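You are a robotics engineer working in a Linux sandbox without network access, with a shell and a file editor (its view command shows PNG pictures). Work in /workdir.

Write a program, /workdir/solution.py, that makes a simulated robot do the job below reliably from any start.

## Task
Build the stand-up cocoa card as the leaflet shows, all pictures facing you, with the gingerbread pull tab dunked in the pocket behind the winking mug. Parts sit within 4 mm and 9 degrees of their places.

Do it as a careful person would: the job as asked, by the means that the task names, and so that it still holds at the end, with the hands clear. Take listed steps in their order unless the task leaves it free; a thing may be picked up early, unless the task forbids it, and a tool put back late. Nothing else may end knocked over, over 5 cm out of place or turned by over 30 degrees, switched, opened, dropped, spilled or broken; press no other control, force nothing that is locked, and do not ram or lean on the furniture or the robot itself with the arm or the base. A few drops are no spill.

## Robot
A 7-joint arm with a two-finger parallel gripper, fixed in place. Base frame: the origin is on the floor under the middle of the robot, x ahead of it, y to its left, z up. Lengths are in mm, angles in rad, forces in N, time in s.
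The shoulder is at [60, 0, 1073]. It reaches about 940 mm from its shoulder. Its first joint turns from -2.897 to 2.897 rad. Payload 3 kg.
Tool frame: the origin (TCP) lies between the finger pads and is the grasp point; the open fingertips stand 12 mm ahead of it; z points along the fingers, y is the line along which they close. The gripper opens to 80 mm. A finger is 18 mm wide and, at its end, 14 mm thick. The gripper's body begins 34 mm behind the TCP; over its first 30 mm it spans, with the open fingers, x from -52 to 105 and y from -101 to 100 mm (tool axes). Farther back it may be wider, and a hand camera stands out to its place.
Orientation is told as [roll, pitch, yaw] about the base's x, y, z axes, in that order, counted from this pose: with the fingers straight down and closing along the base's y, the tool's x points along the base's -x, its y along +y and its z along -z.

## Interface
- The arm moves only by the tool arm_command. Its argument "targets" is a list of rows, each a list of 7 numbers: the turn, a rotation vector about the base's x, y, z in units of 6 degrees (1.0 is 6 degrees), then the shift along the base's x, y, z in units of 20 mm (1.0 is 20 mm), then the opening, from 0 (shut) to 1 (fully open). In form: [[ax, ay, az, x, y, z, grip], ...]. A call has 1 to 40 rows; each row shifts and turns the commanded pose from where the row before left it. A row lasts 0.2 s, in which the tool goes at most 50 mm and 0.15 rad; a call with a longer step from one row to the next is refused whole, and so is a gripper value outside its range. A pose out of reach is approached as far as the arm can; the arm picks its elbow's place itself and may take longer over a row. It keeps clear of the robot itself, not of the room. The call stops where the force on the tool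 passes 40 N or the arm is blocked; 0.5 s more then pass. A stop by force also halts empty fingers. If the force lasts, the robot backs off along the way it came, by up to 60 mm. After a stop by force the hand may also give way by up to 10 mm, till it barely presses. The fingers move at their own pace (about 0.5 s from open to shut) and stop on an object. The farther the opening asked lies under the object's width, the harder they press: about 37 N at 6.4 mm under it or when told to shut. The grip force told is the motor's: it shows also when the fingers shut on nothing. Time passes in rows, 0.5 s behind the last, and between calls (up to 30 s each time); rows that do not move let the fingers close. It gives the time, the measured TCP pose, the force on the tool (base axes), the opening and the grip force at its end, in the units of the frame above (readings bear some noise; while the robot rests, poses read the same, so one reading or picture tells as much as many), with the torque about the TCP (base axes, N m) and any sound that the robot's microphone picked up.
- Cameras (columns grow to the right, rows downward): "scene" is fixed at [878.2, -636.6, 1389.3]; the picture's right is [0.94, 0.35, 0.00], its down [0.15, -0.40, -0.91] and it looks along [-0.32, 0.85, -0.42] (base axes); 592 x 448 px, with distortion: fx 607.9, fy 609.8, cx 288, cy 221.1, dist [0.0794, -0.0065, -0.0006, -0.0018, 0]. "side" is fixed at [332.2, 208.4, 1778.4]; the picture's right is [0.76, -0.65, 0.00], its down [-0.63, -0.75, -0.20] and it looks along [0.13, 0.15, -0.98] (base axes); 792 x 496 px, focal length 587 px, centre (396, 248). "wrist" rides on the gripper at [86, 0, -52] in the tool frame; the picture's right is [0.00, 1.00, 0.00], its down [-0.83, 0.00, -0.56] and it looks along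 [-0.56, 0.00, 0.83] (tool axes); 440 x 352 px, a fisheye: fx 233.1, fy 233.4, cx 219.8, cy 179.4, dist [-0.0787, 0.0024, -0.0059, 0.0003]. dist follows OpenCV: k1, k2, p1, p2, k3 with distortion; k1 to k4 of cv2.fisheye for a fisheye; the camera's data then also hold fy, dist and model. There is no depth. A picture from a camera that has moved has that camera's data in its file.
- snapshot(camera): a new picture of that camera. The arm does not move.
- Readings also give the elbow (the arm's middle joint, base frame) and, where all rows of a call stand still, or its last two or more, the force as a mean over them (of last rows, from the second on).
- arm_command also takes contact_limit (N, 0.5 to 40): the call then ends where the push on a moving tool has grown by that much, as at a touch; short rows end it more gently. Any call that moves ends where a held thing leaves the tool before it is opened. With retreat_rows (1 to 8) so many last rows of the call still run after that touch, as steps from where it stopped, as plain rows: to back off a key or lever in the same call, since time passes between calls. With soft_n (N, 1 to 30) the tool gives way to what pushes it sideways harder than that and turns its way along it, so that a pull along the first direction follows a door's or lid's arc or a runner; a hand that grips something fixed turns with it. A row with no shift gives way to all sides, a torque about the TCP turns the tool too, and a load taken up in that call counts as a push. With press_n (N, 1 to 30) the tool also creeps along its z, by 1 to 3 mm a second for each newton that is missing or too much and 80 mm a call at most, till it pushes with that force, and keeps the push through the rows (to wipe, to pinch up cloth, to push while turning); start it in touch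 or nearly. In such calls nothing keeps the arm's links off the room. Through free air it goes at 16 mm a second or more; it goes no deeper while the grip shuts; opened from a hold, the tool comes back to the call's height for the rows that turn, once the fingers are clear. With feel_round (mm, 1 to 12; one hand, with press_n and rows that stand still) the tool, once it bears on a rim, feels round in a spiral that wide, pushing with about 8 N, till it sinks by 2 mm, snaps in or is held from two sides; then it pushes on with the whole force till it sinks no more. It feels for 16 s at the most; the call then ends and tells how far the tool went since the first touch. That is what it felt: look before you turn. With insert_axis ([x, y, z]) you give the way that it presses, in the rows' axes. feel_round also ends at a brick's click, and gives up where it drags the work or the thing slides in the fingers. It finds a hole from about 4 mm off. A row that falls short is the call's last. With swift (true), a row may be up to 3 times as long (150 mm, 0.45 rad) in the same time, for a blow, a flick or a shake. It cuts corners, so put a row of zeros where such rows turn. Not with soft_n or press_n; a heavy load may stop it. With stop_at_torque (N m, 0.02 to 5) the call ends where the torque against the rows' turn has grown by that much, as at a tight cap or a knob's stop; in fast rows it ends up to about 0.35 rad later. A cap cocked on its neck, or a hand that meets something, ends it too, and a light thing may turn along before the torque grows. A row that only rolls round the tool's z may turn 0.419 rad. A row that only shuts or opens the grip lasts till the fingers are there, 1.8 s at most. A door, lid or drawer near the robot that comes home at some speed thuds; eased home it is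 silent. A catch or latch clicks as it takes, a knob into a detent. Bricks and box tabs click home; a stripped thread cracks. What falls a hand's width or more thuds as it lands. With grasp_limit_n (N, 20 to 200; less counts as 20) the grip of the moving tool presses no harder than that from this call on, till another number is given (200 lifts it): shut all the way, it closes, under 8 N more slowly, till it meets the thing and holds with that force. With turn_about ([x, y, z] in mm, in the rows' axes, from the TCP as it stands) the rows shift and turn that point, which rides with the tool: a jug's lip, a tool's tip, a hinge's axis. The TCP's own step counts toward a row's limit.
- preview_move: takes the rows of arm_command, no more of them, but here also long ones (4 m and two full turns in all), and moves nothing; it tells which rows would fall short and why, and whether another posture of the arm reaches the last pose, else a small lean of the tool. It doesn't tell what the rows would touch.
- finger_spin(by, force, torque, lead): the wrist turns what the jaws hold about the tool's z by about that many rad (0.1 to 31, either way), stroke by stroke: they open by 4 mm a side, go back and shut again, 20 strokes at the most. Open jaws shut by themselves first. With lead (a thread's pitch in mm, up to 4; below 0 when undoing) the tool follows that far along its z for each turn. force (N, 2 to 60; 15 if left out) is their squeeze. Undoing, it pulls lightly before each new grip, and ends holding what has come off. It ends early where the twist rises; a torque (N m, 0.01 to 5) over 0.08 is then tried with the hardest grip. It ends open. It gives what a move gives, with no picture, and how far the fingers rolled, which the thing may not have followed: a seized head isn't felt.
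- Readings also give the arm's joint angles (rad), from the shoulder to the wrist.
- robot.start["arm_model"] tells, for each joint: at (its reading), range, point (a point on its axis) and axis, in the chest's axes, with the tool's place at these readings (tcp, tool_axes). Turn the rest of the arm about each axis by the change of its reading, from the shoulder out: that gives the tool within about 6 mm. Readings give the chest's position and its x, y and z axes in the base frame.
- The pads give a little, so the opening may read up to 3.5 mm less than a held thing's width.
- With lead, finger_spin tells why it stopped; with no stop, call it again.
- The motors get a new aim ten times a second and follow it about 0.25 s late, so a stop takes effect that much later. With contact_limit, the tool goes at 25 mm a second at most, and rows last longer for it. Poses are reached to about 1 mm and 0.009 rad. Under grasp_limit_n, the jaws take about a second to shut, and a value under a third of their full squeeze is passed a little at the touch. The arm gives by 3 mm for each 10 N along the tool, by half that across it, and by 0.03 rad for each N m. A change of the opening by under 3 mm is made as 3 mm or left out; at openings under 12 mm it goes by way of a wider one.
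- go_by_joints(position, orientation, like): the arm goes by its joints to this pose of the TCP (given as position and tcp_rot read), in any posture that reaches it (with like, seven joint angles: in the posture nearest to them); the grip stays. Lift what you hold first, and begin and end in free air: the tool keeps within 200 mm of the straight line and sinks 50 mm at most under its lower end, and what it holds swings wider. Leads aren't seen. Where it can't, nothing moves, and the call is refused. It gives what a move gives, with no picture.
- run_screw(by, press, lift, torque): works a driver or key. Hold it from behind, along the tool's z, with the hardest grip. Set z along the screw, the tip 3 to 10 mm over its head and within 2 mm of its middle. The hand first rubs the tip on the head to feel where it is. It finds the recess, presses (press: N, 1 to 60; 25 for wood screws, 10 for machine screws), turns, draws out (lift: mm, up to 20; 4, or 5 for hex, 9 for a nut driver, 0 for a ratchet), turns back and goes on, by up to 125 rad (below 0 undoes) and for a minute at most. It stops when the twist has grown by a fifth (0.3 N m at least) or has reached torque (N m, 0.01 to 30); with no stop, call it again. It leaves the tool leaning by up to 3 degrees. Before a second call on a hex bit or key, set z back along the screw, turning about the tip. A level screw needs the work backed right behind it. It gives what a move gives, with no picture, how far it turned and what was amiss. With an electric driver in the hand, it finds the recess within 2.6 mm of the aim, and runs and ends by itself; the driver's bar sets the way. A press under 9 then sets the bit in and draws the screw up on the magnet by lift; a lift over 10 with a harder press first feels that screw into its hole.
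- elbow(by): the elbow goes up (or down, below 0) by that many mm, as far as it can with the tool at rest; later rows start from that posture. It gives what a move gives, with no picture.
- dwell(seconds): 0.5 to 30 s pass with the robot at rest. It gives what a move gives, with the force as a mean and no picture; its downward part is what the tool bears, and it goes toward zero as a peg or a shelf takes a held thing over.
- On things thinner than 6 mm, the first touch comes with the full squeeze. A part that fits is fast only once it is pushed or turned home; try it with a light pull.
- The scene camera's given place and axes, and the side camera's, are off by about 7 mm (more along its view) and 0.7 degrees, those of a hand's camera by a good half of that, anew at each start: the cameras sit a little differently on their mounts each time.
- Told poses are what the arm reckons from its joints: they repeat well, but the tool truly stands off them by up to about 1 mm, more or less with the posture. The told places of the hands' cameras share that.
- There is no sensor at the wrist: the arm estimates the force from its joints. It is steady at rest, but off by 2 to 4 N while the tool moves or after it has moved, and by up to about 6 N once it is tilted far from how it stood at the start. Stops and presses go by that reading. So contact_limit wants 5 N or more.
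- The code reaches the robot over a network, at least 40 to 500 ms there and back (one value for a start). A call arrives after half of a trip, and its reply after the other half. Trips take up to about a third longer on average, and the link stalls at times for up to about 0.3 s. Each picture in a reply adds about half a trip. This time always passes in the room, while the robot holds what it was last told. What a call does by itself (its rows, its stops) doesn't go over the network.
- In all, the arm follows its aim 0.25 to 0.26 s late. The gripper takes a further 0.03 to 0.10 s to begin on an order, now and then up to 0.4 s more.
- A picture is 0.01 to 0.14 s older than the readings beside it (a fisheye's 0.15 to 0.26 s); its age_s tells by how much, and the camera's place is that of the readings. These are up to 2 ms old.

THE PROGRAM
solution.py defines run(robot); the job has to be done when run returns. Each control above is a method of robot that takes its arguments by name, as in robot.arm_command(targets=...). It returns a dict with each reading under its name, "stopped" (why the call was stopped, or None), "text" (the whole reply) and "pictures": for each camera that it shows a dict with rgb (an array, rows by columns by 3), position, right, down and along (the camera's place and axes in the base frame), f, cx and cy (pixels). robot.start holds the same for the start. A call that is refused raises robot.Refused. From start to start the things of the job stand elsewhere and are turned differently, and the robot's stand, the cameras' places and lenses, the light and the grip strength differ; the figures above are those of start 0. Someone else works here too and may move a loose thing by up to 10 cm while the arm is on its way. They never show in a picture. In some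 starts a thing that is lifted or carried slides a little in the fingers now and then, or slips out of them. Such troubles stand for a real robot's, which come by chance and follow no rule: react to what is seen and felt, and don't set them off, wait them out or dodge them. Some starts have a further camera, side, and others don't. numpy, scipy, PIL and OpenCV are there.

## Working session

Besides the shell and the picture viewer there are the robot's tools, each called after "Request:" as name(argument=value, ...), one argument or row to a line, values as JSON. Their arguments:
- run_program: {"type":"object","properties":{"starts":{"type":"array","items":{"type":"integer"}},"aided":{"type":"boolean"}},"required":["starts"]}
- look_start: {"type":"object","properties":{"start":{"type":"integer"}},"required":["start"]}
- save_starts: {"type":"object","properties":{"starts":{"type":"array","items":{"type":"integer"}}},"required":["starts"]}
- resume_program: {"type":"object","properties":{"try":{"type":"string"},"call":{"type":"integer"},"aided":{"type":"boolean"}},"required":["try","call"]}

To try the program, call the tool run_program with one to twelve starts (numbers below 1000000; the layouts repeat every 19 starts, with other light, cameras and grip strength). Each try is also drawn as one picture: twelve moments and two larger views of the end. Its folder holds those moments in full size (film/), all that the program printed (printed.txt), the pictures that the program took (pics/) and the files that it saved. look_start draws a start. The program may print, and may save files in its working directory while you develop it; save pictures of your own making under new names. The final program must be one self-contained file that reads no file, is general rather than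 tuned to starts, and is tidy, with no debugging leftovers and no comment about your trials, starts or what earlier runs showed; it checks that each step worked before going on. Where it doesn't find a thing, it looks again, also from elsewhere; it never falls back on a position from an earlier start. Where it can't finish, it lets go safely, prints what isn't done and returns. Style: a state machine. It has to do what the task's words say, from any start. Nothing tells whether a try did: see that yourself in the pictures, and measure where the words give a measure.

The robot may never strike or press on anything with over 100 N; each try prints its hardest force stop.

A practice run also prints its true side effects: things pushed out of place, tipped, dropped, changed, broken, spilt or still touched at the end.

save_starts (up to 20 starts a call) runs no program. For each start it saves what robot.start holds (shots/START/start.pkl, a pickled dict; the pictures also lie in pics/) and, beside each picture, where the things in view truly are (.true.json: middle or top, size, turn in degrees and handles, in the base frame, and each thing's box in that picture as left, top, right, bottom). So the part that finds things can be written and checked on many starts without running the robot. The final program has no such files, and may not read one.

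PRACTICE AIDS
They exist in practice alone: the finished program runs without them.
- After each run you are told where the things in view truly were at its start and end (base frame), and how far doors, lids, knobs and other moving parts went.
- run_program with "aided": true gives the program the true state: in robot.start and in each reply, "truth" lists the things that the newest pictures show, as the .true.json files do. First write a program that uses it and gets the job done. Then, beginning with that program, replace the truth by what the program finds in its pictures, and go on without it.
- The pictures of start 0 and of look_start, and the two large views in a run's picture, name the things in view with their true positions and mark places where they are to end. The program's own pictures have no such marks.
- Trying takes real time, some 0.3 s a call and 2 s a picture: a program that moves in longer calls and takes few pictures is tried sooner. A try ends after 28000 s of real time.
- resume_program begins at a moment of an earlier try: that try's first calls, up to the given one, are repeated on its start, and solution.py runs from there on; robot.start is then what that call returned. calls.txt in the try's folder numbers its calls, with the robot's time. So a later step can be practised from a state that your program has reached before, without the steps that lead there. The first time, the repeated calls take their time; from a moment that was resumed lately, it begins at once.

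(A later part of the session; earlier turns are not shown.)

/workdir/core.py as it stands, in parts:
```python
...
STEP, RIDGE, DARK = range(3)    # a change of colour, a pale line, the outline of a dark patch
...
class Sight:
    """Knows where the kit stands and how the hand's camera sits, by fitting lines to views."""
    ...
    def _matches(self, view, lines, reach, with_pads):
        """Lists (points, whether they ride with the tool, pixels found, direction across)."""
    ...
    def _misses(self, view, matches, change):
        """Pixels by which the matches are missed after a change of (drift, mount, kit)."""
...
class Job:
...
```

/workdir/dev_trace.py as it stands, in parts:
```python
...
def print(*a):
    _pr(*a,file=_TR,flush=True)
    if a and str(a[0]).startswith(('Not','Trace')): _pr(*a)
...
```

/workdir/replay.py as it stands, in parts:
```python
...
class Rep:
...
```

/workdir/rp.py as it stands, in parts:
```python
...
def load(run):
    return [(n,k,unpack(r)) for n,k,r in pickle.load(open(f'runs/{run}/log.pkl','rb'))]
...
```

```bash
cd /workdir && sed -n 341,670p src/h_job.py
```

```text
    def survey(self):
        """Finds the parts that still stand in the racks."""
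        def row(rack, z, offsets, back_off=0, height=112):
            u, v = np.mean(rack[:2]) + aside, np.mean(rack[2:4])
            return rack[0], rack[1], v, z, [self.look_from_front(u + du, v - back_off, height + abs(aside))
                                            for du in offsets]

        banner = self.named["banner"]
        for aside in (0, 20, -20):
            groups = [([self.backdrop], [row(BACKDROP_RACK, BACKDROP_RACK[5], [0], 65, 150)]),
                      ([part for part in self.parts if not part.long],
                       [row(rack, rack[5], (-55, 55)) for rack in CARD_RACKS]),
                      ([banner], [row(BANNER_BLADE, BANNER_BLADE[5] - banner.sunk, [0], 20)])]
            views = [view for _, rows in groups for *_, row_views in rows for view in row_views]
            for view in views:
                view.drift = np.zeros(6)
            self.sight.fit_kit(self.overviews + views, (5, 4, 3, 2), CALIBRATING)
            for parts, rows in groups:
                find_parts(self.sight, rows, parts)
            if all(part.foot is not None for part in self.parts):
                break
        self.undone.update({part.name: "it wasn't found" for part in self.parts if part.foot is None})
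        if self.backdrop in self.waiting:
            self.steady(self.backdrop, -5.0)    # leaning back, it is out of the hand's way
        return State.CHOOSE

    def choose(self):
        if not self.waiting:
            return State.INSPECT
        if self.shaken and self.backdrop in self.waiting[1:]:
            self.look_from_above(self.backdrop)
            self.straighten(self.backdrop, -5.0, 6)
        self.part, self.shaken = self.waiting[0], False
        self.goal = np.array(self.part.place, float)
        if self.part.host in self.undone:
            raise Stuck(f"the {self.part.host} is missing")
        return State.TAKE

    def take(self):
        part, host = self.part, self.named.get(self.part.host)
        self.attempt(f"taking the {part.name}", 10)
        grip = self.grip = self.room(part, part.rides and host).plan_grip(part, self.goal)
        if grip is None:
            return State.DRAW_NEAR if part.loose is None else State.TOPPLE
        if not self.straddle(part, grip):
            return self.lose(part.pose)
        if not self.pinch():
            self.withdraw(part, grip)
            return self.lose(part.pose)
        gripped = part.stance(grip.take_lean)
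        grip.hold = shifted(grip.hold, (invert(gripped) @ self.here - grip.hold)[:3, 3] * (1, 0, 1))
        self.holding = True
        if self.shift(gripped[:3, 2] * (part.sunk + 8), pace=2.5, contact_limit=8):
            return State.CARRY
        self.go(gripped @ grip.hold, pace=2, contact_limit=8)
        self.withdraw(part, grip)
        part.most_lean = np.clip(grip.take_lean - 1, 2, part.most_lean)
        return State.TAKE if part.loose is None else self.lose(part.pose)

    def draw_near(self):
        self.attempt("bringing the board within reach", 2)
        stroke = self.room().plan_draw(self.part)
        if stroke is None:
            raise Stuck("it is out of reach")
        self.stroke(stroke)
        self.after_locating = State.TAKE
        return State.LOCATE

    def carry(self):
        """Goes along a free lane rather than over the other parts, and to the base from its front."""
        over = self.home(self.part.sunk + 9, self.mouth())
        u, v, z = self.here[:3, 3]
        passed = [part for part in self.standing() if 150 < part.foot[0] * np.sign(u) < abs(u) + 40]
        lane = np.clip(min([v] + [part.foot[1] - 0.6 * (part.foot[2] + part.height) for part in passed]), *LANES)
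        stops = [(u, lane, self.here), (np.clip(u, -135, 135), lane, self.here), (over[0, 3], LANES[1], over)]
        if self.part is not self.backdrop:
            for u, v, tool in stops[0 if abs(u) > 135 else 2:]:
                self.travel(pose((u, v, self.here[2, 3]), tool[:3, :3]), passing=True)
        self.travel(over)
        return State.HANG if self.part.rides else State.DUNK if self.part.host else State.PUT

    def put(self):
        part, grip = self.part, self.grip
        before = self.attempt(f"putting in the {part.name}", 6)
        self.look()
        aside = self.mouth() + ((0, 0, 0), (0, 0, 0), (0, -1.5, 0), (0, 1.5, 0), (2, 0, 0), (-2, 0, 0))[before]
        over = self.home(part.sunk + 9, aside)
        self.align(over, apply(invert(grip.hold), (0, 0, part.lowest)))
        self.go(self.home(-2, aside), pace=1.5, contact_limit=5)
        touch = self.left
        if touch > 0.4 * part.sunk:
            self.arm.feel_in(-(self.sight.kit @ self.held)[:3, 2])
        if self.left < max(0.65 * part.sunk, touch - 6):
            self.let_go(4.0 if part is self.backdrop else 0.0)
            return State.CHECK
        self.go(shifted(self.here, (0, 0, part.sunk + 9 - self.left)), pace=3, rest=1)
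        # It may have slid in the fingers; a touch beside the slot tells how low it hangs.
        beside = aside - (0, 6, 0)
        self.go(self.home(part.sunk + 9, beside), rest=1)
        self.go(self.home(part.sunk - 5, beside), pace=1.5, contact_limit=5)
        grip.hold = shifted(grip.hold, (0, 0, self.left - part.sunk))
        self.go(self.home(part.sunk + 9, beside), pace=3)
        self.go(self.home(part.sunk + 9, self.mouth()), rest=1)
        return State.PUT

    def dunk(self):
        """Lowers the pull tab behind the mug, draws it against the mug's back, and lets that guide it in."""
        part = self.part
        before = self.attempt("dunking the pull tab", 6)
        self.look()
        tip = apply(invert(self.grip.hold), (0, 0, part.lowest))
        behind = self.mouth() + ((0, 2, -2)[before % 3], -1, 0)
        self.align(self.home(part.sunk + 9, behind), tip)
        if not self.go(self.home(part.sunk + 3.5, behind), pace=1.5, contact_limit=5):
            self.shift(4 * UP, pace=2, rest=1)
        height = self.left
        against = (behind[0], self.goal[1] - 2 - apply(self.home(height), tip)[1], 0)
        self.go(self.home(height, against), pace=2, rest=1)
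        if self.go(self.home(height - 8, against), pace=1.5, contact_limit=5):
            self.go(self.home(-2, (behind[0], 1, 0)), pace=1.5, contact_limit=8)
        if self.left < height - 13:
            self.let_go(0.0)
            return State.CHECK
        self.go(self.home(height + 6, against), pace=3, rest=1)
        self.go(self.home(height + 6, behind), rest=1)
        return State.DUNK

    def hang(self):
        """Hooks the banner's longer front over the backdrop, lets that lean on it, and lowers it."""
        part = self.part
        before = self.attempt("hanging the banner", 6)
        self.look()
        ahead, against = self.mouth() - (0, (1.5, 3, 4.5)[before % 3], 0), self.mouth() + (0, 4, 0)
        self.align(self.home(part.sunk + 9, ahead), apply(invert(self.grip.hold), (0, 0, 0)))
        self.go(self.home(9, ahead), pace=1.5, contact_limit=5)
        touch = self.left
        self.go(self.home(touch + 2.5, ahead), pace=2, rest=1)
        self.go(self.home(touch + 2.5, against), pace=2, rest=1)
        self.go(self.home(-1, against), pace=1.5, contact_limit=6)
        if self.left > max(6.5, touch - 7):
            self.go(self.home(part.sunk + 9, against), pace=4, rest=1)
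            self.lean_backdrop_again()
            return State.HANG
        upright = self.home(self.left + 0.5)
        self.go(upright, pace=1.5, rest=1)
        self.align(upright)
        part.stand(self.goal)
        self.backdrop.lean = 0.0
        self.withdraw(part, self.grip)
        return State.CHECK

    def lean_backdrop_again(self):
        """Draws the backdrop's top forward with the held banner, and goes back over it."""
        behind, ahead = (0, 17, 0), (0, 0, 0)
        for height, aside in ((27, behind), (14, behind), (14, ahead), (27, ahead)):
            self.go(self.home(height, aside), pace=3, contact_limit=6)
        self.backdrop.lean = 6.0
        self.go(self.home(27, self.mouth()), rest=1)

    def check(self):
        part = self.part
        self.arm.set_grip(24)
        self.note_lean(self.look(), part)
        if part.rides:
            self.look_from_above(self.backdrop)
            self.straighten(self.backdrop, 0.0, 3)
        misfit = self.measure_misfit(part)
        if not fits(misfit):
            self.attempt(f"seating the {part.name}", 4)
            if misfit is None:
                return self.lose(part.pose)
            part.stand(part.foot + misfit, part.lean)
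            return State.TAKE
        if part.host is None:
            self.straighten(part, 5.0 if part is self.backdrop else 0.0, 6)
        self.placed.append(part)
        return State.CHOOSE

    def search(self):
        """Looks round where the part was last, then all over the board, and decides how to take it."""
        part, part.foot = self.part, None
        self.attempt(f"picking up the {part.name}", 24)
        expected = apply(self.likely, part.middle)
        elsewhere = sorted(mesh([-260, -90, 90, 260], [-150, 0], [0]).reshape(-1, 3),
                           key=lambda spot: np.linalg.norm(spot - expected))
        for spot in [expected] + elsewhere:
            views = self.look_round(spot)
            where, evidence = find_loose(Scene(self.sight, views, self.standing()), part, spot, self.likely)
            if evidence > (0.2 if part.apart(where, self.likely) < 12 else 0.75):
                break
        else:
            raise Stuck("it fell and wasn't found")
        middle = apply(where, part.middle)
        if np.linalg.norm((middle - spot)[:2]) > 50:
            return self.lose(where)
        part.lie(where)
        if part.apart(where, pose(self.goal)) < 3:
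            part.stand(self.goal, part.lean)
            return State.CHECK
        if abs(part.lean) < 40:
            return State.TAKE if where[2, 2] > 0.7 else State.TOPPLE
        over_table = [view for view in views if self.sight.camera(view)[1, 3] > APRON[2] + 10]
        self.table_edge = find_table_edge(self.sight, over_table, middle[0]) if spot[1] < -125 else None
        askew, shift = self.to_brink()
        ready = shift is not None and abs(askew) < 10 and shift[0] < 15 and -2.5 < shift[1] < 4
        return State.SCOOP if ready else State.SLIDE

    def topple(self):
        stroke = self.room(self.part).plan_topple(self.part)
        if stroke is None:
            raise Stuck("it fell where the hand has no room")
        return self.lose(self.stroke(stroke) @ self.part.pose)

    def slide(self):
        """Draws the part out into the open, turns its top towards the table's edge, and draws it there."""
        part, room, stroke = self.part, self.room(self.part), None
        middle = apply(part.pose, part.middle)
        askew, shift = self.to_brink()
        on_table = shift is not None and middle[1] < BOARD[2]
        aslant = part.height < 25 and not on_table    # square on, it would roll over the board's edge
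        askew -= aslant * np.copysign(20, askew)
        if shift is None or abs(askew) > 9:
            shift = np.r_[(np.clip(middle[0], -60, 60), self.table_edge + 20) if on_table else CLEARING, 0]
            shift[:2] -= middle[:2]
            if np.linalg.norm(shift) < 40 and abs(part.lean) > 70:
                stroke = room.plan_twist(part, shift, askew)
        elif aslant:
            shift[1] = self.table_edge + 20 - middle[1]
        elif shift[1] < -25:
            shift[1] += 4   # it may skid as it drops off the board
        stroke = stroke or room.plan_drag(part, shift) or room.plan_drag(part, unit(shift) * 30, step=15)
        if stroke is None:
            raise Stuck("it fell where the hand has no room")
        return self.lose(self.stroke(stroke) @ part.pose)

    def scoop(self):
        """Puts one finger under the overhanging top, lifts that till the part lies along it, and grips."""
        part, lying, opening = self.part, self.part.pose, self.part.thickness + 28
        rotation = hand_pose((0, 0, 0), lean=60, yaw=-180)[:3, :3]
        _, across, along = rotation.T
        top, tail = apply(lying, [part.handle, (0, np.mean(part.faces), part.lowest)])
        depth = min((self.table_edge - top[1] + 2) / along[1], 19)
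        under = pose(top - (part.thickness / 2 + 3) * UP + across * opening / 2 + along * (depth - FINGERTIP), rotation)
        self.travel(shifted(under, (0, -35, 60)), opening)
        self.go(shifted(under, (0, -35, 0)), pace=10)
        if not self.go(under, pace=2, contact_limit=5):
            self.shift((0, -1.5, 0))
        depth += (self.here - under)[1, 3] / along[1]
        rise = (tail - top)[2] - (part.height - part.lowest) * along[2] + 4 - across[2] * (opening - part.thickness) / 2
        self.shift(rise * UP, pace=2, contact_limit=8)
        if not self.pinch():
            self.arm.set_grip(opening)
            self.shift(-rise * UP, pace=2, contact_limit=5)
            self.shift((0, -35, 0), pace=3)
            return self.lose(lying)
        raised = Rotation.align_vectors([across], [lying[:3, 1] * np.sign(lying[2, 1])])[0].as_matrix() @ lying[:3, :3]
        self.grip = Grip(pose(part.handle + (FINGERTIP - depth) * UP, raised.T @ rotation), 0.0, 0.0)
        self.holding = True
        self.shift(50 * UP, pace=6)
        return State.CARRY

    def give_up(self):
        """Sets a held part down in the clearing."""
        if self.holding:
            self.travel(pose((*CLEARING, 40)) @ self.grip.hold)
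            self.shift(-45 * UP, pace=2, contact_limit=5)
            self.withdraw(self.part, self.grip)
            self.part.lie(self.held @ pose(-26 * UP))
        return State.CHOOSE

    def inspect(self):
        """Sets the backdrop upright and looks whether every part still sits."""
        self.part = None
        if self.backdrop in self.placed:
            self.look_from_above(self.backdrop)
            self.straighten(self.backdrop, 0.0, 3)
        views = [self.look_from_front(u, -10, 150) for u in (-70, 0, 70)]
        for part in self.placed:
            view = min(views, key=lambda view: abs(self.sight.camera(view)[0, 3] - part.foot[0]))
            if not fits(self.misfit(view, part)) and not fits(self.measure_misfit(part)):
                self.undone[part.name] = "it wasn't seen to sit at its place"
        return State.LEAVE

    def leave(self):
        self.travel(hand_pose((*CLEARING, 230)), 40)
        return State.DONE

    def halt(self):
        arm = self.arm
        if self.holding:
            arm.move(shifted(arm.aim, -200 * UP), pace=5, contact_limit=5)
            arm.set_grip(self.part.thickness + 12)
        arm.move(shifted(arm.aim, max(arm.robot.start["position"][2] - arm.aim[2, 3], 0) * UP), pace=10)
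        self.undone.update({part.name: "the arm couldn't go on safely" for part in self.waiting})
        return State.DONE

    def step(self, state):
        """Does what a state asks, and gives the next one."""
        try:
            return getattr(self, state.name.lower())()
        except Slipped:
            return self.lose(self.held) if self.part in self.waiting else State.CHOOSE
        except Astray as trouble:
            if isinstance(trouble, Bumped):
                self.tries["bumps"] += 1
                self.headroom = self.here[2, 3] + 40
            if self.holding and state is not State.GIVE_UP:
                state = State.CARRY
            self.after_locating = State.SEARCH if state in (State.TOPPLE, State.SLIDE, State.SCOOP) else state
            return State.HALT if self.tries["bumps"] > 2 else State.LOCATE
        except Stuck as reason:
            if state is State.LOCATE:
                return State.HALT
            self.undone[self.part.name] = reason
            return State.GIVE_UP

    def run(self):
        state = State.LOCATE
        while state is not State.DONE:
            state = self.step(state)
        for name, reason in self.undone.items():
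            print(f"Not done: the {name} ({reason}).")


def run(robot):
    Job(robot).run()
```

```bash
cd /workdir && cat src/e_stray.py; cat dev_trace.py dev_log.py dev_drop.py dev_cfg.py tr.sh ed.py
```

```text
# --------------------------------------------------------------------------------------------
# Finding a part that lies loose, in any pose
# --------------------------------------------------------------------------------------------

def tones(rgb):
    """Colours as (share of red, share of green, logarithm of brightness)."""
    return np.concatenate([shares(rgb + 4), np.log(rgb.sum(axis=-1, keepdims=True) + 15)], axis=-1)


class Scene:
    """Views round a spot, with how odd each pixel's colour is for what should show there."""
    LOW, BIN, BINS = np.array([0.05, 0.05, 2.5]), np.array([0.01, 0.01, 0.15]), (80, 60, 30)

    def __init__(self, sight, views, standing):
        self.views = views
        self.cameras = [invert(sight.camera(view)) for view in views]
        self.maps = []
        for view in views:
            tone, (zones, free) = tones(view.rgb), self._expected(sight, view, standing)
            usual = np.max([self._usualness(tone, zones == zone, free) for zone in range(1, 5)], axis=0)
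            oddness = np.clip(-np.log(usual / 30 + 1e-9), -0.7, 4) * (zones > 0)
            self.maps.append(np.dstack([tone, oddness, free]).astype(np.float32) * free[..., None])

    def _usualness(self, tone, zone, free):
        """How common each pixel's tone is in a zone's own colour and its shadows; 0 off the zone."""
        bins = np.clip((tone - self.LOW) // self.BIN, 0, np.subtract(self.BINS, 1)).astype(int)
        counts, sample = np.zeros(self.BINS), zone & free
        if sample.any():
            off = tone[sample] - np.median(tone[sample], axis=0)
            hue = np.linalg.norm(off[:, :2], axis=1)
            own = hue < 3 * np.median(hue) + 0.01 + 0.1 * np.maximum(-off[:, 2], 0)
            np.add.at(counts, tuple(bins[sample][own].T), 1)
        density = gaussian_filter(counts, 0.8) / (counts.sum() + 100) / self.BIN.prod()
        return density[tuple(np.moveaxis(bins, -1, 0))] * cv2.dilate(zone.astype(np.uint8), np.ones((5, 5)))

    @staticmethod
    def _expected(sight, view, standing):
        """Which of (room, table, board, wood, base) each pixel should show, and where nothing hides it."""
        def paint(picture, to_camera, corners, value, margin=0):
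            rim = np.vstack([np.linspace(a, b, 12) for a, b in zip(corners, np.roll(corners, -1, axis=0))])
            pixels = [np.round(view.pixels(apply(to_camera, rim))).astype(np.int32)]
            cv2.fillPoly(picture, pixels, value)
            cv2.polylines(picture, pixels, True, value, 2 * margin + 1)

        def paint_blocks(picture, to_camera, blocks, value, margin=0):
            for left, right, front, back, bottom, top in blocks:
                for z in np.linspace(bottom, top, int((top - bottom) / 2) + 2):
                    paint(picture, to_camera, [(left, front, z), (right, front, z), (right, back, z),
                                               (left, back, z)], value, margin)

        camera = invert(sight.camera(view))
        zones, hid = np.zeros((2,) + view.rgb.shape[:2], np.uint8)
        for zone, blocks in enumerate(([APRON], [BOARD], FIXTURES[len(TIERS):], TIERS), 1):
            paint_blocks(zones, camera, blocks, zone)
        for part in standing:
            for v in part.faces:
                paint(hid, camera @ part.pose, np.insert(np.array(part.outline, float), 1, v, axis=1), 1, 3)
        paint_blocks(hid, invert(sight.eye), hand_blocks(view.opening)[:-1], 1, 3)
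        everywhere = mesh(*map(np.arange, zones.shape))[..., ::-1]
        return zones, view.shows(everywhere) & (hid == 0)

    def sample(self, k, points, blur=0):
        """(Tones, oddness, whether free to see) of a view at a two-dimensional array of points."""
        pixels = self.views[k].pixels(apply(self.cameras[k], points)).astype(np.float32)
        found = np.dstack([cv2.remap(np.ascontiguousarray(layers), pixels, None, cv2.INTER_LINEAR)
                           for layers in (self.maps[k][..., :3], self.maps[k][..., 3:])])
        return found[..., :3] / np.maximum(found[..., 4:], 1e-3), found[..., 3], found[..., 4]

    def odd_spots(self, near, reach, count=4):
        """The middles of the largest lumps of space that look odd from all sides."""
        span = np.arange(-reach, reach + 1, 3)
        cells = mesh(near[0] + span, near[1] + span, np.arange(-10, 100, 3))
        flat = cells.reshape(len(span), -1, 3)
        _, oddness, free = zip(*(self.sample(k, flat) for k in range(len(self.views))))
        agreed = np.clip(np.where(np.array(free) > 0.9, oddness, 4).min(axis=0), 0, 3) * (np.sum(free, axis=0) > 1.9)
        above = cells[..., 2] - ground(cells)
        lumps = gaussian_filter(agreed.reshape(above.shape) * (above > 0) / (1 + (above / 50) ** 2), 2.5, mode="constant")
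        spots = []
        for _ in range(count):
            spots.append(cells[np.unravel_index(lumps.argmax(), lumps.shape)])
            lumps[np.linalg.norm(cells - spots[-1], axis=-1) < 25] = 0
        return spots


class Looks:
    """How a part looks from its front and from its back: tones at points all over it."""

    def __init__(self, part, spacing, strictness):
        points = part.spread(spacing)
        picture = cv2.GaussianBlur(part.face[0], None, max(spacing / 4, 0.4) / GRAIN)
        cells = np.round((np.maximum(points[:, ::2], (-np.inf, 2)) - (part.bounds[0][0], 0)) / GRAIN).astype(int)
        self.front = tones(picture[cells[:, 0], cells[:, 1]])
        self.back = np.tile(np.r_[COLOURS["pale"], np.percentile(self.front[:, 2], 85)], (len(points), 1))
        self.on_tab = points[:, 2] < 0
        if part.host is None:
            self.front[self.on_tab] = self.back[0]
        thick = part.covers(points[:, ::2], part.pocket) if part.pocket else np.ones(len(points), bool)
        if part.pocket:
            self.back[thick] = np.r_[COLOURS["red"], np.median(self.front[:, 2])]
        self.points = points - part.middle
        self.depth = thick * (part.thickness - 2)
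        self.tolerance = np.array([0.05, 0.04, 0.35 / strictness])

    def evidence(self, scene, places, rotations):
        """How well the views bear out the part's middle being at each pose, and how much they'd see of it."""
        fronts = self.points @ rotations.transpose(0, 2, 1) + places[:, None]
        backs = fronts + self.depth[:, None] * rotations[:, None, :, 1]
        above = np.minimum(fronts[..., 2], backs[..., 2]) - ground(fronts)
        slotted = self.on_tab & (above < -1) & (fronts[..., 2] > 2) & (rotations[:, 2:, 2] > 0.95)
        total = shown = 0
        for k, camera in enumerate(scene.cameras):
            way = invert(camera)[:3, 3] - places
            facing = -(way * rotations[:, :, 1]).sum(axis=1) / np.linalg.norm(way, axis=1)
            from_front, weight = facing[:, None, None] > 0, (np.abs(facing) + 0.05) / len(scene.cameras)
            seen, oddness, free = scene.sample(k, np.where(from_front, fronts, backs))
            oddness, free = oddness * ~slotted, free * ~slotted
            off = seen - np.where(from_front, self.front, self.back)
            lighting = (off[..., 2] * free).sum(axis=1) / (free.sum(axis=1) + 1e-3)
            off[..., 2] -= np.clip(lighting, -0.5, 1.3)[:, None]
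            unlike = np.minimum(off ** 2 @ self.tolerance ** -2 / 2, 3)
            total, shown = total + (oddness - unlike * free).mean(axis=1) * weight, shown + free.mean(axis=1) * weight
        sunk, afloat = (np.maximum(0.5 - above, 0) * ~slotted).mean(axis=1), np.clip(above.min(axis=1) - 3, 0, 4)
        return total - sunk - 0.1 * afloat - 0.03 * np.clip(above.mean(axis=1), 0, 5), shown


def find_loose(scene, part, near, likely):
    """The pose of a loose part round a spot, and the evidence for it.

    Where the views leave it open which way round the part lies, the likely pose decides.
    """
    chance = np.random.default_rng(0)

    def refine(looks, places, rotations, keep, spreads, tries=24):
        for spread in spreads:
            moves = chance.normal(size=(len(places), tries, 6)) * spread * chance.random((len(places), tries, 1))
            moves[:, 0] = 0
            swings = Rotation.from_rotvec(moves[..., 3:].reshape(-1, 3) / 20).as_matrix()
            places = (places[:, None] + moves[..., :3]).reshape(-1, 3)
            rotations = swings @ np.repeat(rotations, tries, axis=0)
            scores = looks.evidence(scene, places, rotations)[0] + 0.04 * (rotations * likely[:3, :3]).sum(axis=(1, 2))
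            best = scores.reshape(-1, tries).argmax(axis=1) + tries * np.arange(len(moves))
            places, rotations, scores = places[best], rotations[best], scores[best]
        best = np.argsort(-scores)[:keep]
        return places[best], rotations[best]

    size = np.sqrt(len(part.spread(1)))
    rough, fine = Looks(part, size / 9, 1.0), Looks(part, size / 24, 1.6)
    starts = []
    for spot in scene.odd_spots(near, 110):
        rotations = Rotation.random(3000, random_state=chance).as_matrix()
        rotations[:600] = turn("x", chance.uniform(-100, 100, (600, 1))) @ likely[:3, :3]
        there = chance.choice(rough.points, len(rotations)) * chance.uniform(0, 0.8, (len(rotations), 1))
        places = spot + chance.normal(0, 2, there.shape) - np.einsum("nij,nj->ni", rotations, there)
        best = np.argsort(-rough.evidence(scene, places, rotations)[0])[:30]
        starts.append((places[best], rotations[best]))
    places, rotations = refine(rough, *map(np.concatenate, zip(*starts)), 30, [6, 5, 4, 4, 3, 3])
    places, rotations = refine(rough, places, rotations, 3, [4, 3, 3, 2, 2, 2])
    flips = np.array([np.eye(3)] + [turn(axis, 180) for axis in "xyz"])
    places, rotations = np.repeat(places, 4, axis=0), (rotations[:, None] @ flips).reshape(-1, 3, 3)
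    places, rotations = refine(fine, places, rotations, 4, np.geomspace(3, 1, 10))
    places, rotations = refine(fine, places, rotations, 1, np.geomspace(2, 0.3, 16))
    evidence, shown = fine.evidence(scene, places, rotations)
    return pose(places[0], rotations[0]) @ pose(-part.middle), (evidence[0] + 0.1) / (shown[0] + 0.1)


def find_table_edge(sight, views, u):
    """The v of the table's front edge near this u, or None if the views don't show it."""
    vs, steps = np.arange(BOARD[2] - 110, BOARD[2] - 15, GRAIN), []
    points = mesh(u + np.r_[-70:-30:4, 34:74:4], vs, [BOARD[4]])[:, :, 0]
    for view in views:
        seen = sight.visible(view, points.reshape(-1, 3)).reshape(points.shape[:2])
        slope = gaussian_filter1d(np.log(sight.colours(view, points).sum(axis=2) + 30), 1 / GRAIN, axis=1, order=1)
        steps += [row * clear for row, clear in zip(np.abs(slope) / GRAIN, seen)]
    step = np.percentile(steps, 60, axis=0)
    return vs[0] + GRAIN * summit(step, step.argmax()) if step.max() > 0.04 else None


_TR=open('trace.txt','w');_pr=print
def print(*a):
    _pr(*a,file=_TR,flush=True)
    if a and str(a[0]).startswith(('Not','Trace')): _pr(*a)
_K=turn('z',-45)
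def _true(job):
    out={}
    T=LOG.truth or []
    if 'O' not in LOG.__dict__:
        S=LOG.start.get('truth')
        if not S: return out
        ref={'gingerbread man cutout':(289.5,-150),'gingerbread girl cutout':(184.6,-150),'speech bubble cutout':(289.5,-85),'folded greeting banner':(249.7,5),'snowflake cup cutout':(-200.6,-150),'dotted mug cutout':(-338.9,-70),'cream topped mug cutout':(-188.5,-70),'marshmallow cup cutout':(-331,-150)}
        LOG.O=np.mean([np.array(t['centre'][:2]+[741])-_K@[*ref[t['name']],0] for t in S if t['name'] in ref],axis=0)
    return [(t['name'],(np.array(t['centre'])-LOG.O)@_K,t['yaw']+45,t['tilt'],np.array(t['foot_top_z'])-741,apply(invert(job.sight.kit),t['centre'])) for t in T if 'yaw' in t]
def _wrap():
    look=Job.look
    def l(self):
        try: v=look(self)
        except Astray: print('! look astray',len(LOG.log)-1,LOG.agr[-1:]);raise
        p=self.part;s=''
        if p is not None and (self.holding or p.foot is not None):
            P=self.held if self.holding else p.pose
            lo,hi=p.bounds;c=apply(P,((lo[0]+hi[0])/2,0,(hi[1]+(0 if p.rides else -9.5))/2))
            key=p.name.replace('left ','').replace('right ','')
            m=sorted([t for t in _true(self) if key in t[0]],key=lambda t:np.linalg.norm(t[1]-c))
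            if m: s='%s true-est %s yaw %.0f tilt %.0f'%('HELD' if self.holding else 'stand',np.round(m[0][5]-c,1),m[0][2],m[0][3])
        LOG.looks.append((len(LOG.log)-1,v.kit,v.drift,self.sight.mount_error,p and p.name,self.holding and self.grip.hold.copy()))
        print('  #%d t%.0f'%(len(LOG.log)-1,self.arm.reading['t']),np.array(LOG.agr[-2:]),np.round(self.here[:3,3],1),s);LOG.agr.clear()
        return v
    Job.look=l
    def after(cls,n,fmt):
        f=getattr(cls,n)
        def w(self,*a,**k):
            r=f(self,*a,**k);t=fmt(self,r,*a,**k)
            if t: print(t)
            return r
        setattr(cls,n,w)
    after(Sight,'_fit',lambda s,r,*a:LOG.agr.append(r))
    after(Job,'note_lean',lambda s,r,v,p:'     lean %s %.1f'%(p.name,p.lean))
    fl=find_loose
    def f(sc,p,near,reach):
        P,e=fl(sc,p,near,reach);c=apply(P,p.middle);key=p.name.replace('left ','').replace('right ','')
        m=sorted([t for t in _true(LOG.job) if key in t[0]],key=lambda t:np.linalg.norm(t[5]-c))
        print('FOUND #%d %.2f'%(len(LOG.log)-1,e),np.round(c),'up',P[:3,2],'face',-P[:3,1],*([np.round(m[0][5]-c,1),'yaw %.0f tilt %.0f'%((m[0][2]+180)%360-180,m[0][3])] if m else []))
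        LOG.found.append((len(LOG.log)-1,p.name,P,e,near,[(q.name,q.foot,q.lean,q.loose,q.face) for q in LOG.job.parts]));return P,e
    globals()['find_loose']=f
    after(Job,'stroke',lambda s,r,k:'STROKE %s at %s by %s twist %.0f yaw %.0f lean %.0f edge %s'%('press' if k.press else 'push',np.round(k.poses[0][:3,3]),np.round((k.poses[-1]-k.poses[0])[:3,3]),hand_yaw(k.poses[-1])-hand_yaw(k.poses[0]),hand_yaw(k.poses[0]),np.degrees(np.arcsin(k.poses[0][1,2])),s.table_edge and round(s.table_edge,1)))
    after(Job,'steady',lambda s,r,p,l:'   steady %s %s'%(p.name,l))
    after(Job,'go',lambda s,r,t,o=None,**k:(s.holding and k.get('contact_limit') and s.goal is not None and abs(s.here[0,3])<130) and '     push left %.1f %s at %s'%(s.left,'' if r else 'STOP',np.round(apply(s.held,(0,0,s.part.lowest))-s.goal,1)[:2]) or (not r and not s.holding and k.get('contact_limit')!=5 and '! stopped #%d %s'%(len(LOG.log)-1,s.arm.reading['stopped'][:90])))
    after(Arm,'feel_in',lambda s,r,w:'     feel left %.1f %s'%(LOG.job.left,(s.reading['stopped'] or 'None')[17:70]))
    mf=match_face
    def m(S,v,p,b,**k):
        r=mf(S,v,p,b,**k);print('     face',p.name,r[0],'%.2f'%r[1]);return r
    globals()['match_face']=m
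    step=Job.step
    def st(self,s):
        LOG.job=self
        r=step(self,s);g=self.grip
        if s is State.TAKE and self.holding: print('TOOK',self.part.name,np.round(g.hold[:3,3],1),'tilt %.0f'%np.degrees(np.arctan2(g.hold[2,0],g.hold[0,0])),g.take_lean,g.put_lean,'w',self.arm.width,self.arm.reading['finger_force'])
        if s is State.SURVEY: print([round(float(p.foot[0]),1) for p in self.parts if p.foot is not None],self.sight.mount_error)
        if s is State.SCOOP and self.holding: print('SCOOPED',np.round(g.hold[:3,3],1),g.hold[:3,2],'w',self.arm.width)
        if r.name in('GIVE_UP','LOCATE','HALT','SCOOP') or r is s or (r.name=='SEARCH' and s.name not in('SLIDE','TOPPLE')) or (r.name=='TAKE' and s.name!='CHOOSE'): print('! #%d'%(len(LOG.log)-1),self.part and self.part.name,s.name,'->',r.name,np.round(self.here[:3,3]))
        return r
    Job.step=st
    leave=Job.leave
    def lv(self):
        r=leave(self)
        if LOG.start.get('truth'):
            self.arm.view('scene')
            B=([t[1]*(1,1,0) for t in _true(self) if 'base' in t[0]]+[0])[0]
            for t in _true(self): print('END %-16s'%t[0][:16],np.round(t[1]-B,1),*t[2:5])
        return r
    Job.leave=lv
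_wrap()
import pickle as _pickle, traceback as _tb
np.set_printoptions(precision=2,suppress=True,linewidth=200)
class _Log:
    def __init__(s,robot):
        s._r=robot;s.looks=[];s.found=[];s.agr=[];s.Refused=robot.Refused;s.start=robot.start;s.log=[('start',{},s._pack(robot.start))];s.truth=robot.start.get('truth')
    def _pack(s,r):
        r=dict(r)
        if r.get('pictures'): r['pictures']={k:dict(p,rgb=cv2.imencode('.png',np.asarray(p['rgb'],np.uint8))[1].tobytes()) for k,p in r['pictures'].items()}
        return r
    def __getattr__(s,n):
        f=getattr(s._r,n)
        def g(**k):
            r=f(**k);s.log.append((n,k,s._pack(r)))
            if 'truth' in r and n=='snapshot': s.truth=r['truth']
            return r
        return g
_run=run
def run(robot):
    global LOG
    LOG=r=_Log(robot)
    try: _run(r)
    except Exception: print(_tb.format_exc())
    S=r.job.sight;_pickle.dump((S.kit,S.mount,S.mount_error,r.looks),open('cal.pkl','wb'))
    _pickle.dump(r.found,open('found.pkl','wb'))
    _pickle.dump(r.log,open('log.pkl','wb'))
import random
def _drops():
    carry=Job.carry
    def c(self):
        if 'rng' not in LOG.__dict__:
            LOG.rng=random.Random(int(sum(LOG.start['position'])*10)+SEED);LOG.pick=set(PICK(LOG.rng))
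        k=self.parts.index(self.part)
        if k not in LOG.pick: return carry(self)
        LOG.pick.discard(k)
        over=self.home(self.part.sunk+9,self.mouth());h=self.here
        v=min(h[1,3],-114)
        legs=[abs(h[1,3]-v),abs(h[0,3]-over[0,3]),abs(over[1,3]+114)] if self.part is not self.backdrop else [260]
        LOG.left=LOG.rng.uniform(0.02,0.98)*sum(legs)
        if LOG.rng.random()<ONBASE: LOG.left=sum(legs)-LOG.rng.uniform(0.02,0.5)*legs[-1]
        move=self.arm.move
        def m(target,opening=None,**kw):
            a=self.arm.aim;d=np.linalg.norm((target-a)[:2,3])
            if d<LOG.left: LOG.left-=d;return move(target,opening,**kw)
            n=int(d/35)+1;row=((target-a)[:3,3]/20/n).tolist();j=int(round(LOG.left/d*n));w=(self.part.thickness+8)/80
            self.arm.reading=LOG.arm_command(targets=[[0,0,0]+row+[0.]]*max(j-1,0)+[[0,0,0]+row+[w]]*min(2,n-max(j-1,0)))
            self.arm.aim=self.arm.pose;self.arm.opening=w*80;self.arm.set_grip(w*80+4);raise Slipped
        self.arm.move=m
        try: return carry(self)
        finally: del self.arm.move
    Job.carry=c
    choose=Job.choose
    def ch(self):
        if 'pick' in LOG.__dict__ and not LOG.pick and EARLY: return State.LEAVE
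        return choose(self)
    Job.choose=ch
_drops()
SEED=2;ONBASE=0.1;EARLY=False;PICK=lambda r:r.sample(range(0,12),2)+[13]
#!/bin/bash
# tr.sh RUN : short trace
grep -v -e '^  #' -e '^END' -e '     lean' -e '     face' -e '   steady' -e '^\[' -e 'SEARCH -> SEARCH' runs/$1/trace.txt | sed -e 's/  */ /g' -e 's/\[ /[/g' -e 's/\. /  /g' -e 's/\.\]/]/g' -e 's/  */ /g' -e 's/ edge.*//' -e 's/it sank and.*//' -e 's/ face \[[^]]*\]//' -e 's/stopped in row [0-9]*: the force on the tool//' -e 's/ as much as was.*//' -e 's/(the readings.*//' | cut -c1-130
def sub(f,*pairs):
    s=open(f).read()
    for a,b in pairs:
        assert s.count(a)==1,(f,s.count(a),a)
        s=s.replace(a,b)
    open(f,'w').write(s)
def between(f,start,end,new):
    s=open(f).read();i=s.index(start);j=s.index(end,i) if end else len(s)
    open(f,'w').write(s[:i]+new+s[j:])
```

```bash
cd /workdir && for s in 8 12 16; do echo == $s; ./tr.sh 035_start$s | awk '/TOOK banner/{f=1} f' | head -34 | cut -c1-110; done
```

```text
== 8
TOOK banner [-0.7 0 19.7] tilt 0 0.0 0.0 w 6.5 23.6
! #561 banner CARRY -> SEARCH [-23 -115 80]
FOUND #570 3.13 [26 -103 4] up [-0.01 0.99 0.16] [0.1 -1.3 -1.8] yaw 0 tilt 90
STROKE press at [75 -105 20] by [-26 -55 0] twist 0 yaw -90 lean -15
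FOUND #585 3.17 [1 -154 4] up [0.03 0.99 0.11] [-0.5 -1 -1.6] yaw -2 tilt 90
! stopped #590  passed its limit at 43 N 
STROKE press at [1 -154 19] by [-1 -4 0] twist -124 yaw -91 lean 0
FOUND #600 3.16 [-0 -152 4] up [0.36 0.92 0.13] [0.4 0 -1.6] yaw -22 tilt 90
STROKE press at [-0 -152 19] by [0 -6 0] twist -104 yaw -111 lean 0
FOUND #617 2.57 [2 -159 4] up [0.9 -0.42 -0.05] [1 1.3 -1.2] yaw -115 tilt 90
! stopped #622  passed its limit at 40 N 
STROKE press at [2 -159 19] by [-2 1 0] twist -54 yaw -25 lean 0
FOUND #632 2.77 [3 -158 4] up [0.81 -0.59 -0.06] [-1 -0.3 -1.4] yaw -126 tilt 90
! stopped #637  passed its limit at 40 N 
STROKE press at [3 -158 19] by [-3 0 0] twist -41 yaw -36 lean 0
FOUND #647 2.83 [1 -158 4] up [0.77 -0.63 -0.07] [-0.2 -0.1 -1.2] yaw -129 tilt 90
! stopped #653  passed its limit at 40 N 
STROKE press at [1 -158 19] by [-1 0 0] twist -37 yaw -39 lean 0
FOUND #663 3.06 [1 -158 4] up [0.59 -0.81 -0.09] [0 0.5 -1.3] yaw -144 tilt 90
! stopped #668  passed its limit at 40 N 
STROKE press at [1 -158 19] by [-1 0 0] twist -19 yaw -54 lean 0
FOUND #678 3.08 [1 -158 4] up [0.55 -0.83 -0.11] [-0.1 -0.1 -1.5] yaw -146 tilt 90
! stopped #683  passed its limit at 50 N 
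STROKE press at [1 -158 19] by [-1 -0 0] twist -16 yaw -57 lean 0
FOUND #693 3.09 [1 -157 4] up [0.55 -0.83 -0.09] [-0.1 0.9 -1.4] yaw -147 tilt 90
! stopped #700  changed by
STROKE press at [1 -157 19] by [-1 -1 0] twist -16 yaw -57 lean 0
FOUND #710 3.08 [1 -158 4] up [0.42 -0.9 -0.12] [-0.4 0.3 -1.4] yaw -155 tilt 90
STROKE press at [43 -142 20] by [-0 -60 -0] twist 0 yaw -90 lean -15
FOUND #726 0.50 [67 -198 5] up [0.06 0.29 -0.96] [-65.3 -14.7 -6.7] yaw -157 tilt 103
FOUND #734 -0.50 [8 -44 67] up [0.63 -0.73 -0.26] [-4.7 -167.5 -68.4] yaw -157 tilt 103
FOUND #742 0.07 [1 -211 1] up [0.36 -0.62 -0.7 ] [-0.1 -1.3 -2.3] yaw -157 tilt 103
FOUND #754 -0.25 [36 -51 16] up [-0.08 0.07 -0.99] [-32.9 -159.3 -17.6] yaw -157 tilt 103
FOUND #765 -0.29 [-45 -51 16] up [-0 0.1 -1 ] [46.9 -159.9 -17.3] yaw -157 tilt 103
== 12
TOOK banner [-0.1 0 19.1] tilt 0 0.0 0.0 w 6.5 23.5
! #781 banner CARRY -> SEARCH [73 -114 80]
FOUND #790 2.98 [120 -104 4] up [0.1 0.98 0.14] [-1.9 -0.1 -1.5] yaw -6 tilt 90
STROKE press at [168 -108 21] by [-120 -54 0] twist 0 yaw -90 lean 24
FOUND #805 3.13 [2 -158 4] up [0.09 0.99 0.14] [-1.4 0 -1.5] yaw -5 tilt 90
STROKE press at [2 -158 19] by [-2 -0 0] twist -120 yaw -95 lean 0
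FOUND #823 2.52 [4 -158 4] up [0.92 -0.38 -0.03] [1 0.3 -1.3] yaw -113 tilt 90
! stopped #830  passed its limit at 40 N 
STROKE press at [4 -158 19] by [-4 -0 0] twist -57 yaw -23 lean 0
FOUND #840 3.00 [3 -158 4] up [0.58 -0.81 -0.07] [-2 1.3 -1.3] yaw -145 tilt 90
! stopped #846  passed its limit at 60 N 
STROKE press at [3 -158 19] by [-3 -0 0] twist -18 yaw -55 lean 0
FOUND #856 3.00 [2 -156 4] up [0.5 -0.86 -0.09] [-1.5 0.8 -1 ] yaw -150 tilt 90
STROKE press at [2 -156 19] by [-2 -2 0] twist -12 yaw -60 lean 0
FOUND #873 2.98 [-0 -157 4] up [0.33 -0.94 -0.11] [-1.9 1.2 -1.2] yaw -161 tilt 90
STROKE press at [-47 -177 20] by [49 -61 -10] twist 0 yaw -90 lean -15
FOUND #901 0.16 [5 -198 3] up [0.04 0.31 -0.95] [12.5 -3.8 -4 ] yaw -180 tilt 180
FOUND #909 -0.63 [31 -33 56] up [-0.6 -0.58 0.56] [-10.7 -169.7 -57.4] yaw -180 tilt 180
FOUND #917 -0.50 [-52 -29 79] up [-0.02 -0.81 -0.59] [69.2 -173.4 -79.9] yaw -180 tilt 180
FOUND #929 -0.32 [41 -51 16] up [0.08 0.06 -1 ] [-18.6 -150.5 -17 ] yaw -180 tilt 180
FOUND #938 -0.81 [145 -41 65] up [-0.24 -0.97 0.08] [-127.6 -161.2 -66.5] yaw -180 tilt 180
FOUND #950 -0.35 [-45 -51 16] up [-0 0.1 -0.99] [66.7 -150.7 -17 ] yaw -180 tilt 180
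FOUND #959 -0.50 [357 -125 57] up [0.97 -0.23 -0.01] [-339.5 -76.9 -58.3] yaw -180 tilt 180
FOUND #969 -0.46 [-421 -78 27] up [-0.78 -0.59 0.18] [441.9 -124 -28.2] yaw -180 tilt 180
FOUND #978 -0.52 [-396 -99 23] up [-0.2 -0.95 -0.23] [413.5 -103.4 -23.8] yaw -180 tilt 180
! #978 banner SEARCH -> GIVE_UP [-281 1 103]
Not done: the banner (it fell and wasn't found).
== 16
TOOK banner [-0.1 0 18.7] tilt 0 0.0 0.0 w 6.7 20.2
! #645 banner CARRY -> SEARCH [-22 -112 78]
FOUND #654 2.94 [33 -99 4] up [0 0.99 0.13] [-0.9 -0.6 -1.5] yaw 0 tilt 90
FOUND #663 3.01 [33 -99 4] up [-0 1 0.1] [2.9 0.2 -1.2] yaw 0 tilt 90
STROKE press at [81 -92 21] by [-33 -59 0] twist 0 yaw -90 lean 24
FOUND #678 2.97 [1 -156 4] up [0.02 0.99 0.14] [2.7 0.9 -1.6] yaw -2 tilt 90
STROKE press at [1 -156 19] by [-1 -2 0] twist -124 yaw -91 lean 0
FOUND #695 2.33 [-1 -162 4] up [0.96 -0.28 -0.04] [2.8 1.2 -1.5] yaw -106 tilt 90
! stopped #702  passed its limit at 40 N 
STROKE press at [-1 -162 19] by [1 4 0] twist -65 yaw -16 lean 0
FOUND #712 2.95 [3 -160 4] up [0.49 -0.87 -0.11] [-1 0.5 -1.3] yaw -151 tilt 90
STROKE press at [3 -160 19] by [-3 2 0] twist -11 yaw -61 lean 0
FOUND #729 2.96 [-0 -158 4] up [0.35 -0.93 -0.12] [-0.6 0.9 -1.3] yaw -160 tilt 90
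STROKE press at [-46 -179 20] by [50 -59 -10] twist 0 yaw -90 lean -15
FOUND #757 -0.01 [-35 -198 1] up [-0.01 0.22 -0.98] [57.3 -6.3 -2 ] yaw 179 tilt 180
FOUND #765 -0.38 [30 -199 -1] up [0.01 -0.25 -0.97] [-4 -5.2 -0.4] yaw 179 tilt 180
FOUND #773 -0.63 [-20 -64 59] up [0.88 -0.4 0.25] [41.8 -140.2 -60.8] yaw 179 tilt 180
FOUND #782 -0.18 [299 -25 68] up [-0.83 -0.44 0.34] [-273.1 -179 -68.9] yaw 179 tilt 180
FOUND #794 -0.28 [27 -53 17] up [0.1 -0.07 -0.99] [-4.8 -150.3 -18.1] yaw 179 tilt 180
FOUND #805 -0.35 [-39 -52 16] up [0.08 0.1 -0.99] [63.7 -151.3 -17.5] yaw 179 tilt 180
FOUND #814 -0.50 [164 -152 39] up [0.27 -0.96 0.05] [-142.4 -52.6 -39.8] yaw 179 tilt 180
FOUND #824 -1.07 [-375 -58 38] up [0.05 -0.61 0.79] [400 -144.7 -39.2] yaw 179 tilt 180
FOUND #832 -0.43 [-418 -98 23] up [-0.06 -0.98 -0.21] [440.2 -106.1 -24.7] yaw 179 tilt 180
! #832 banner SEARCH -> GIVE_UP [-283 3 104]
Not done: the banner (it fell and wasn't found).
```

```bash
cd /workdir && cat replay.py fc.py lg.py | head -120
```

```text
from rp import *
class Rep:
    def __init__(s,L): s.L=L;s.i=0;s.start=L[0][2]
    def __getattr__(s,n):
        def g(**k):
            s.i+=1;assert s.L[s.i][0]==n,(s.i,n);return s.L[s.i][2]
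        return g
def surveyed(run):
    L=load(run);job=Job(Rep(L));st=State.LOCATE
    while st is not State.CHOOSE: st=job.step(st)
    return L,job
def view_at(L,looks,i,job):
    l=[l for l in looks if l[0]==i][0];w=[r['width'] for n,k,r in L[:i] if 'width' in r][-1]
    v=View(L[i][2]['pictures']['wrist'],w);v.kit=l[1];v.drift=l[2]
    v.screens=grown([q.block(q.pose) for q in job.parts if q.foot is not None],2);return v
"""Collects finder cases from runs: fc.py RUN... -> fcases/RUN.pkl"""
from ov2 import *
import os
def cases(run):
    L=pickle.load(open(f'runs/{run}/log.pkl','rb'));F=pickle.load(open(f'runs/{run}/found.pkl','rb'));LK=looks_of(run);out=[]
    L=[(n,k,r) for n,k,r in L]
    class Lazy(list):
        def __getitem__(s,i):
            if isinstance(i,slice): return list.__getitem__(s,i)
            n,k,r=list.__getitem__(s,i);return n,k,unpack(r)
    Z=Lazy(L);Z0=sight_of(run)
    prev={}
    for i,name,P,e,near,st in F:
        idx=[j for j in sorted(LK) if j<=i][-4:];views=[]
        for j in idx:
            l=LK[j];v=View(Z[j][2]['pictures']['wrist'],80);v.kit=l[1];v.drift=l[2];views.append(v)
        import copy
        S=copy.copy(Z0);S.kit=l[1];S.mount_error=l[3]
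        parts=leaflet_parts()
        for p,(n,foot,lean,loose,face) in zip(parts,st): p.foot,p.lean,p.loose,p.face=foot,lean,loose,face
        p=[p for p in parts if p.name==name][0];key=name.replace('left ','').replace('right ','')
        T=[t for j in range(i,0,-1) if L[j][0]=='snapshot' and j>i-60 for t in L[j][2].get('truth',[]) if key in t['name']]
        std=[q.foot for q in parts if q.foot is not None and key in q.name]
        T=[(apply(invert(S.kit),t['centre']),(t['yaw']+225)%360-180,t['tilt']) for t in T]
        T=[t for t in T if all(np.linalg.norm((t[0]-f)[:2])>9 for f in std)]
        for v in views: v.screens=grown([q.block(q.pose) for q in parts if q.foot is not None],2)
        out.append(dict(run=run,i=i,S=S,views=views,parts=parts,part=p,near=near,P=P,e=e,true=T[0] if T else None))
    return out
def picture(c,P=None,sc=None,r=60,f=2,ks=range(4)):
    S=c['S'];p=c['part'];P=c['P'] if P is None else P
    sc=sc or Scene(S,c['views'],[q for q in c['parts'] if q.foot is not None]);ims=[]
    for j in ks:
        v=c['views'][j];C=invert(S.camera(v))
        px=v.pixels(apply(C@P,np.vstack([p.rim(),[(-p.tab,0,p.lowest),(p.tab,0,p.lowest)]])+(0,p.sheet,0)));ctr=np.round(v.pixels(apply(C,c['true'][0]))).astype(int)
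        cut=lambda im:cv2.resize(cv2.getRectSubPix(np.clip(im,0,255).astype(np.uint8),(2*r,2*r),tuple(map(float,ctr))),None,fx=f,fy=f)
        a=cut(v.rgb);b=cut(np.dstack([sc.maps[j][...,3]*40+80]*2+[sc.maps[j][...,4]*80]))
        for q in (px-ctr+r)*f: cv2.circle(b,tuple(np.round(q).astype(int)),1,(255,0,0),-1)
        ims+=[a,b]
    return np.hstack(ims)
if __name__=='__main__':
    os.makedirs('fcases',exist_ok=True)
    for run in sys.argv[1:]: pickle.dump(cases(run),open(f'fcases/{run}.pkl','wb'))
import sys
from rp import *
L=load(sys.argv[1]);a=int(sys.argv[2]);b=int(sys.argv[3]) if len(sys.argv)>3 else len(L)
kit,mount,me,looks=pickle.load(open(f'runs/{sys.argv[1]}/cal.pkl','rb'))
for i in range(a,min(b,len(L))):
    n,k,r=L[i]
    _,kit,drift,me,name,hold=[l for l in looks if l[0]<=i][-1]
    if n=='snapshot': print(i,'snap',name);continue
    T=np.array(k.get('targets',[[0]*7]))
    tool=invert(kit)@pose(r['position'],Rotation.from_euler('xyz',r['tcp_rot']).as_matrix()@np.diag([-1,1,-1.]))@nudge(drift)
    s=''
    if hold is not False:
        p=[p for p in leaflet_parts() if p.name==name][0];P=tool@invert(hold)
        s='tab %s rot %s'%(np.round(apply(P,(0,0,p.lowest))-p.place,1),np.round(Rotation.from_matrix(P[:3,:3]).as_rotvec(degrees=True),1))
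    print(i,'r%d'%len(T),'g%.0f'%(T[-1,6]*80),'d',np.round(T[:,3:6].sum(0)*20@kit[:3,:3],1),s or np.round(tool[:3,3],1),'F',np.round(np.array(r['contact_force'])@kit[:3,:3],1),'w',r['width'],(r['stopped'] or '')[8:17])
```

```bash
cd /workdir && cat rp.py && cat > t30.py <<'E'
import sys
from replay import *
import core
run=sys.argv[1]
L=load(run);R=Rep(L);job=Job(R)
f=Sight.follow;out=[]
def follow(s,view,at_base):
    r=f(s,view,at_base)
    lines=[np.concatenate(p) for p in zip(s.board,s.base)]
    use=(np.abs(lines[1][:,1])>0.9)&(lines[2]==STEP)
    m,n=s._matches(view,[x[use] for x in lines],2,False)
    h=(np.abs(s._misses(view,m,np.zeros(16)))<1.0).sum()
    out.append((R.i,r,int(n),int(h)));return r
Sight.follow=follow
try: job.run()
except Exception as e: print('end',R.i,len(L),repr(e)[:60])
pickle.dump(out,open(f'/tmp/t30_{run}.pkl','wb'))
E
nproc; for r in 035_start7 035_start8 035_start12 $(ls runs | grep ^034); do (OMP_NUM_THREADS=1 timeout 550 python3 t30.py $r 2>&1 | tail -2 &) ; done; sleep 1; wait; sleep 240; ls /tmp/t30_*
```

```text
from core import *
import pickle,time
from lib import save,grid,K
np.set_printoptions(precision=2,suppress=True,linewidth=200)
def unpack(r):
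    r=dict(r)
    if r.get('pictures'): r['pictures']={k:dict(p,rgb=cv2.imdecode(np.frombuffer(p['rgb'],np.uint8),1)) for k,p in r['pictures'].items()}
    return r
def load(run):
    return [(n,k,unpack(r)) for n,k,r in pickle.load(open(f'runs/{run}/log.pkl','rb'))]
def survey(run):
    L=load(run);st=L[0][2]
    class Rb: start=st
    arm=Arm(Rb);vs=[];w=80
    for n,k,r in L[1:]:
        if n=='snapshot': vs.append(View(r['pictures']['wrist'],w))
        elif 'width' in r: w=r['width']
    views=[View(p,80) for p in st['pictures'].values()]
    S=Sight(invert(arm.pose)@View(st['pictures']['wrist']).told)
    S.kit,sc=search_board(views,[v.told for v in views],(400,0),900,np.arange(700,801,20),[-45],10)
    S.find_fingers(vs[:3])
    S.kit,sc2=search_board(vs[:3],[v.told@nudge(S.mount_error) for v in vs],S.kit[:2,3],60,S.kit[2,3]+np.arange(-60,61,5),[-45],4)
    S.fit(vs[:3],(6,4,3,2),True);S.fit(vs,(4,3,2),True)
    return S,vs
if __name__=='__main__':
    D={}
    for s in (3,9,11,13,16,2):
        t=time.time();D[s]=survey(f'007_start{s}');print(time.time()-t)
        print(np.array([v.drift for v in D[s][1]]).T)
    pickle.dump(D,open('sv.pkl','wb'))
2
end 111 832 AssertionError((111, 'snapshot'))
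end 330 452 AssertionError((330, 'arm_command'))
end 176 1009 AssertionError((176, 'snapshot'))
end 225 1488 AssertionError((225, 'snapshot'))
end 407 628 AssertionError((407, 'arm_command'))
/tmp/t30_034_start11.pkl
/tmp/t30_034_start20.pkl
/tmp/t30_034_start21.pkl
/tmp/t30_034_start25.pkl
/tmp/t30_034_start4.pkl
/tmp/t30_034_start5.pkl
/tmp/t30_035_start12.pkl
/tmp/t30_035_start7.pkl
/tmp/t30_035_start8.pkl
```

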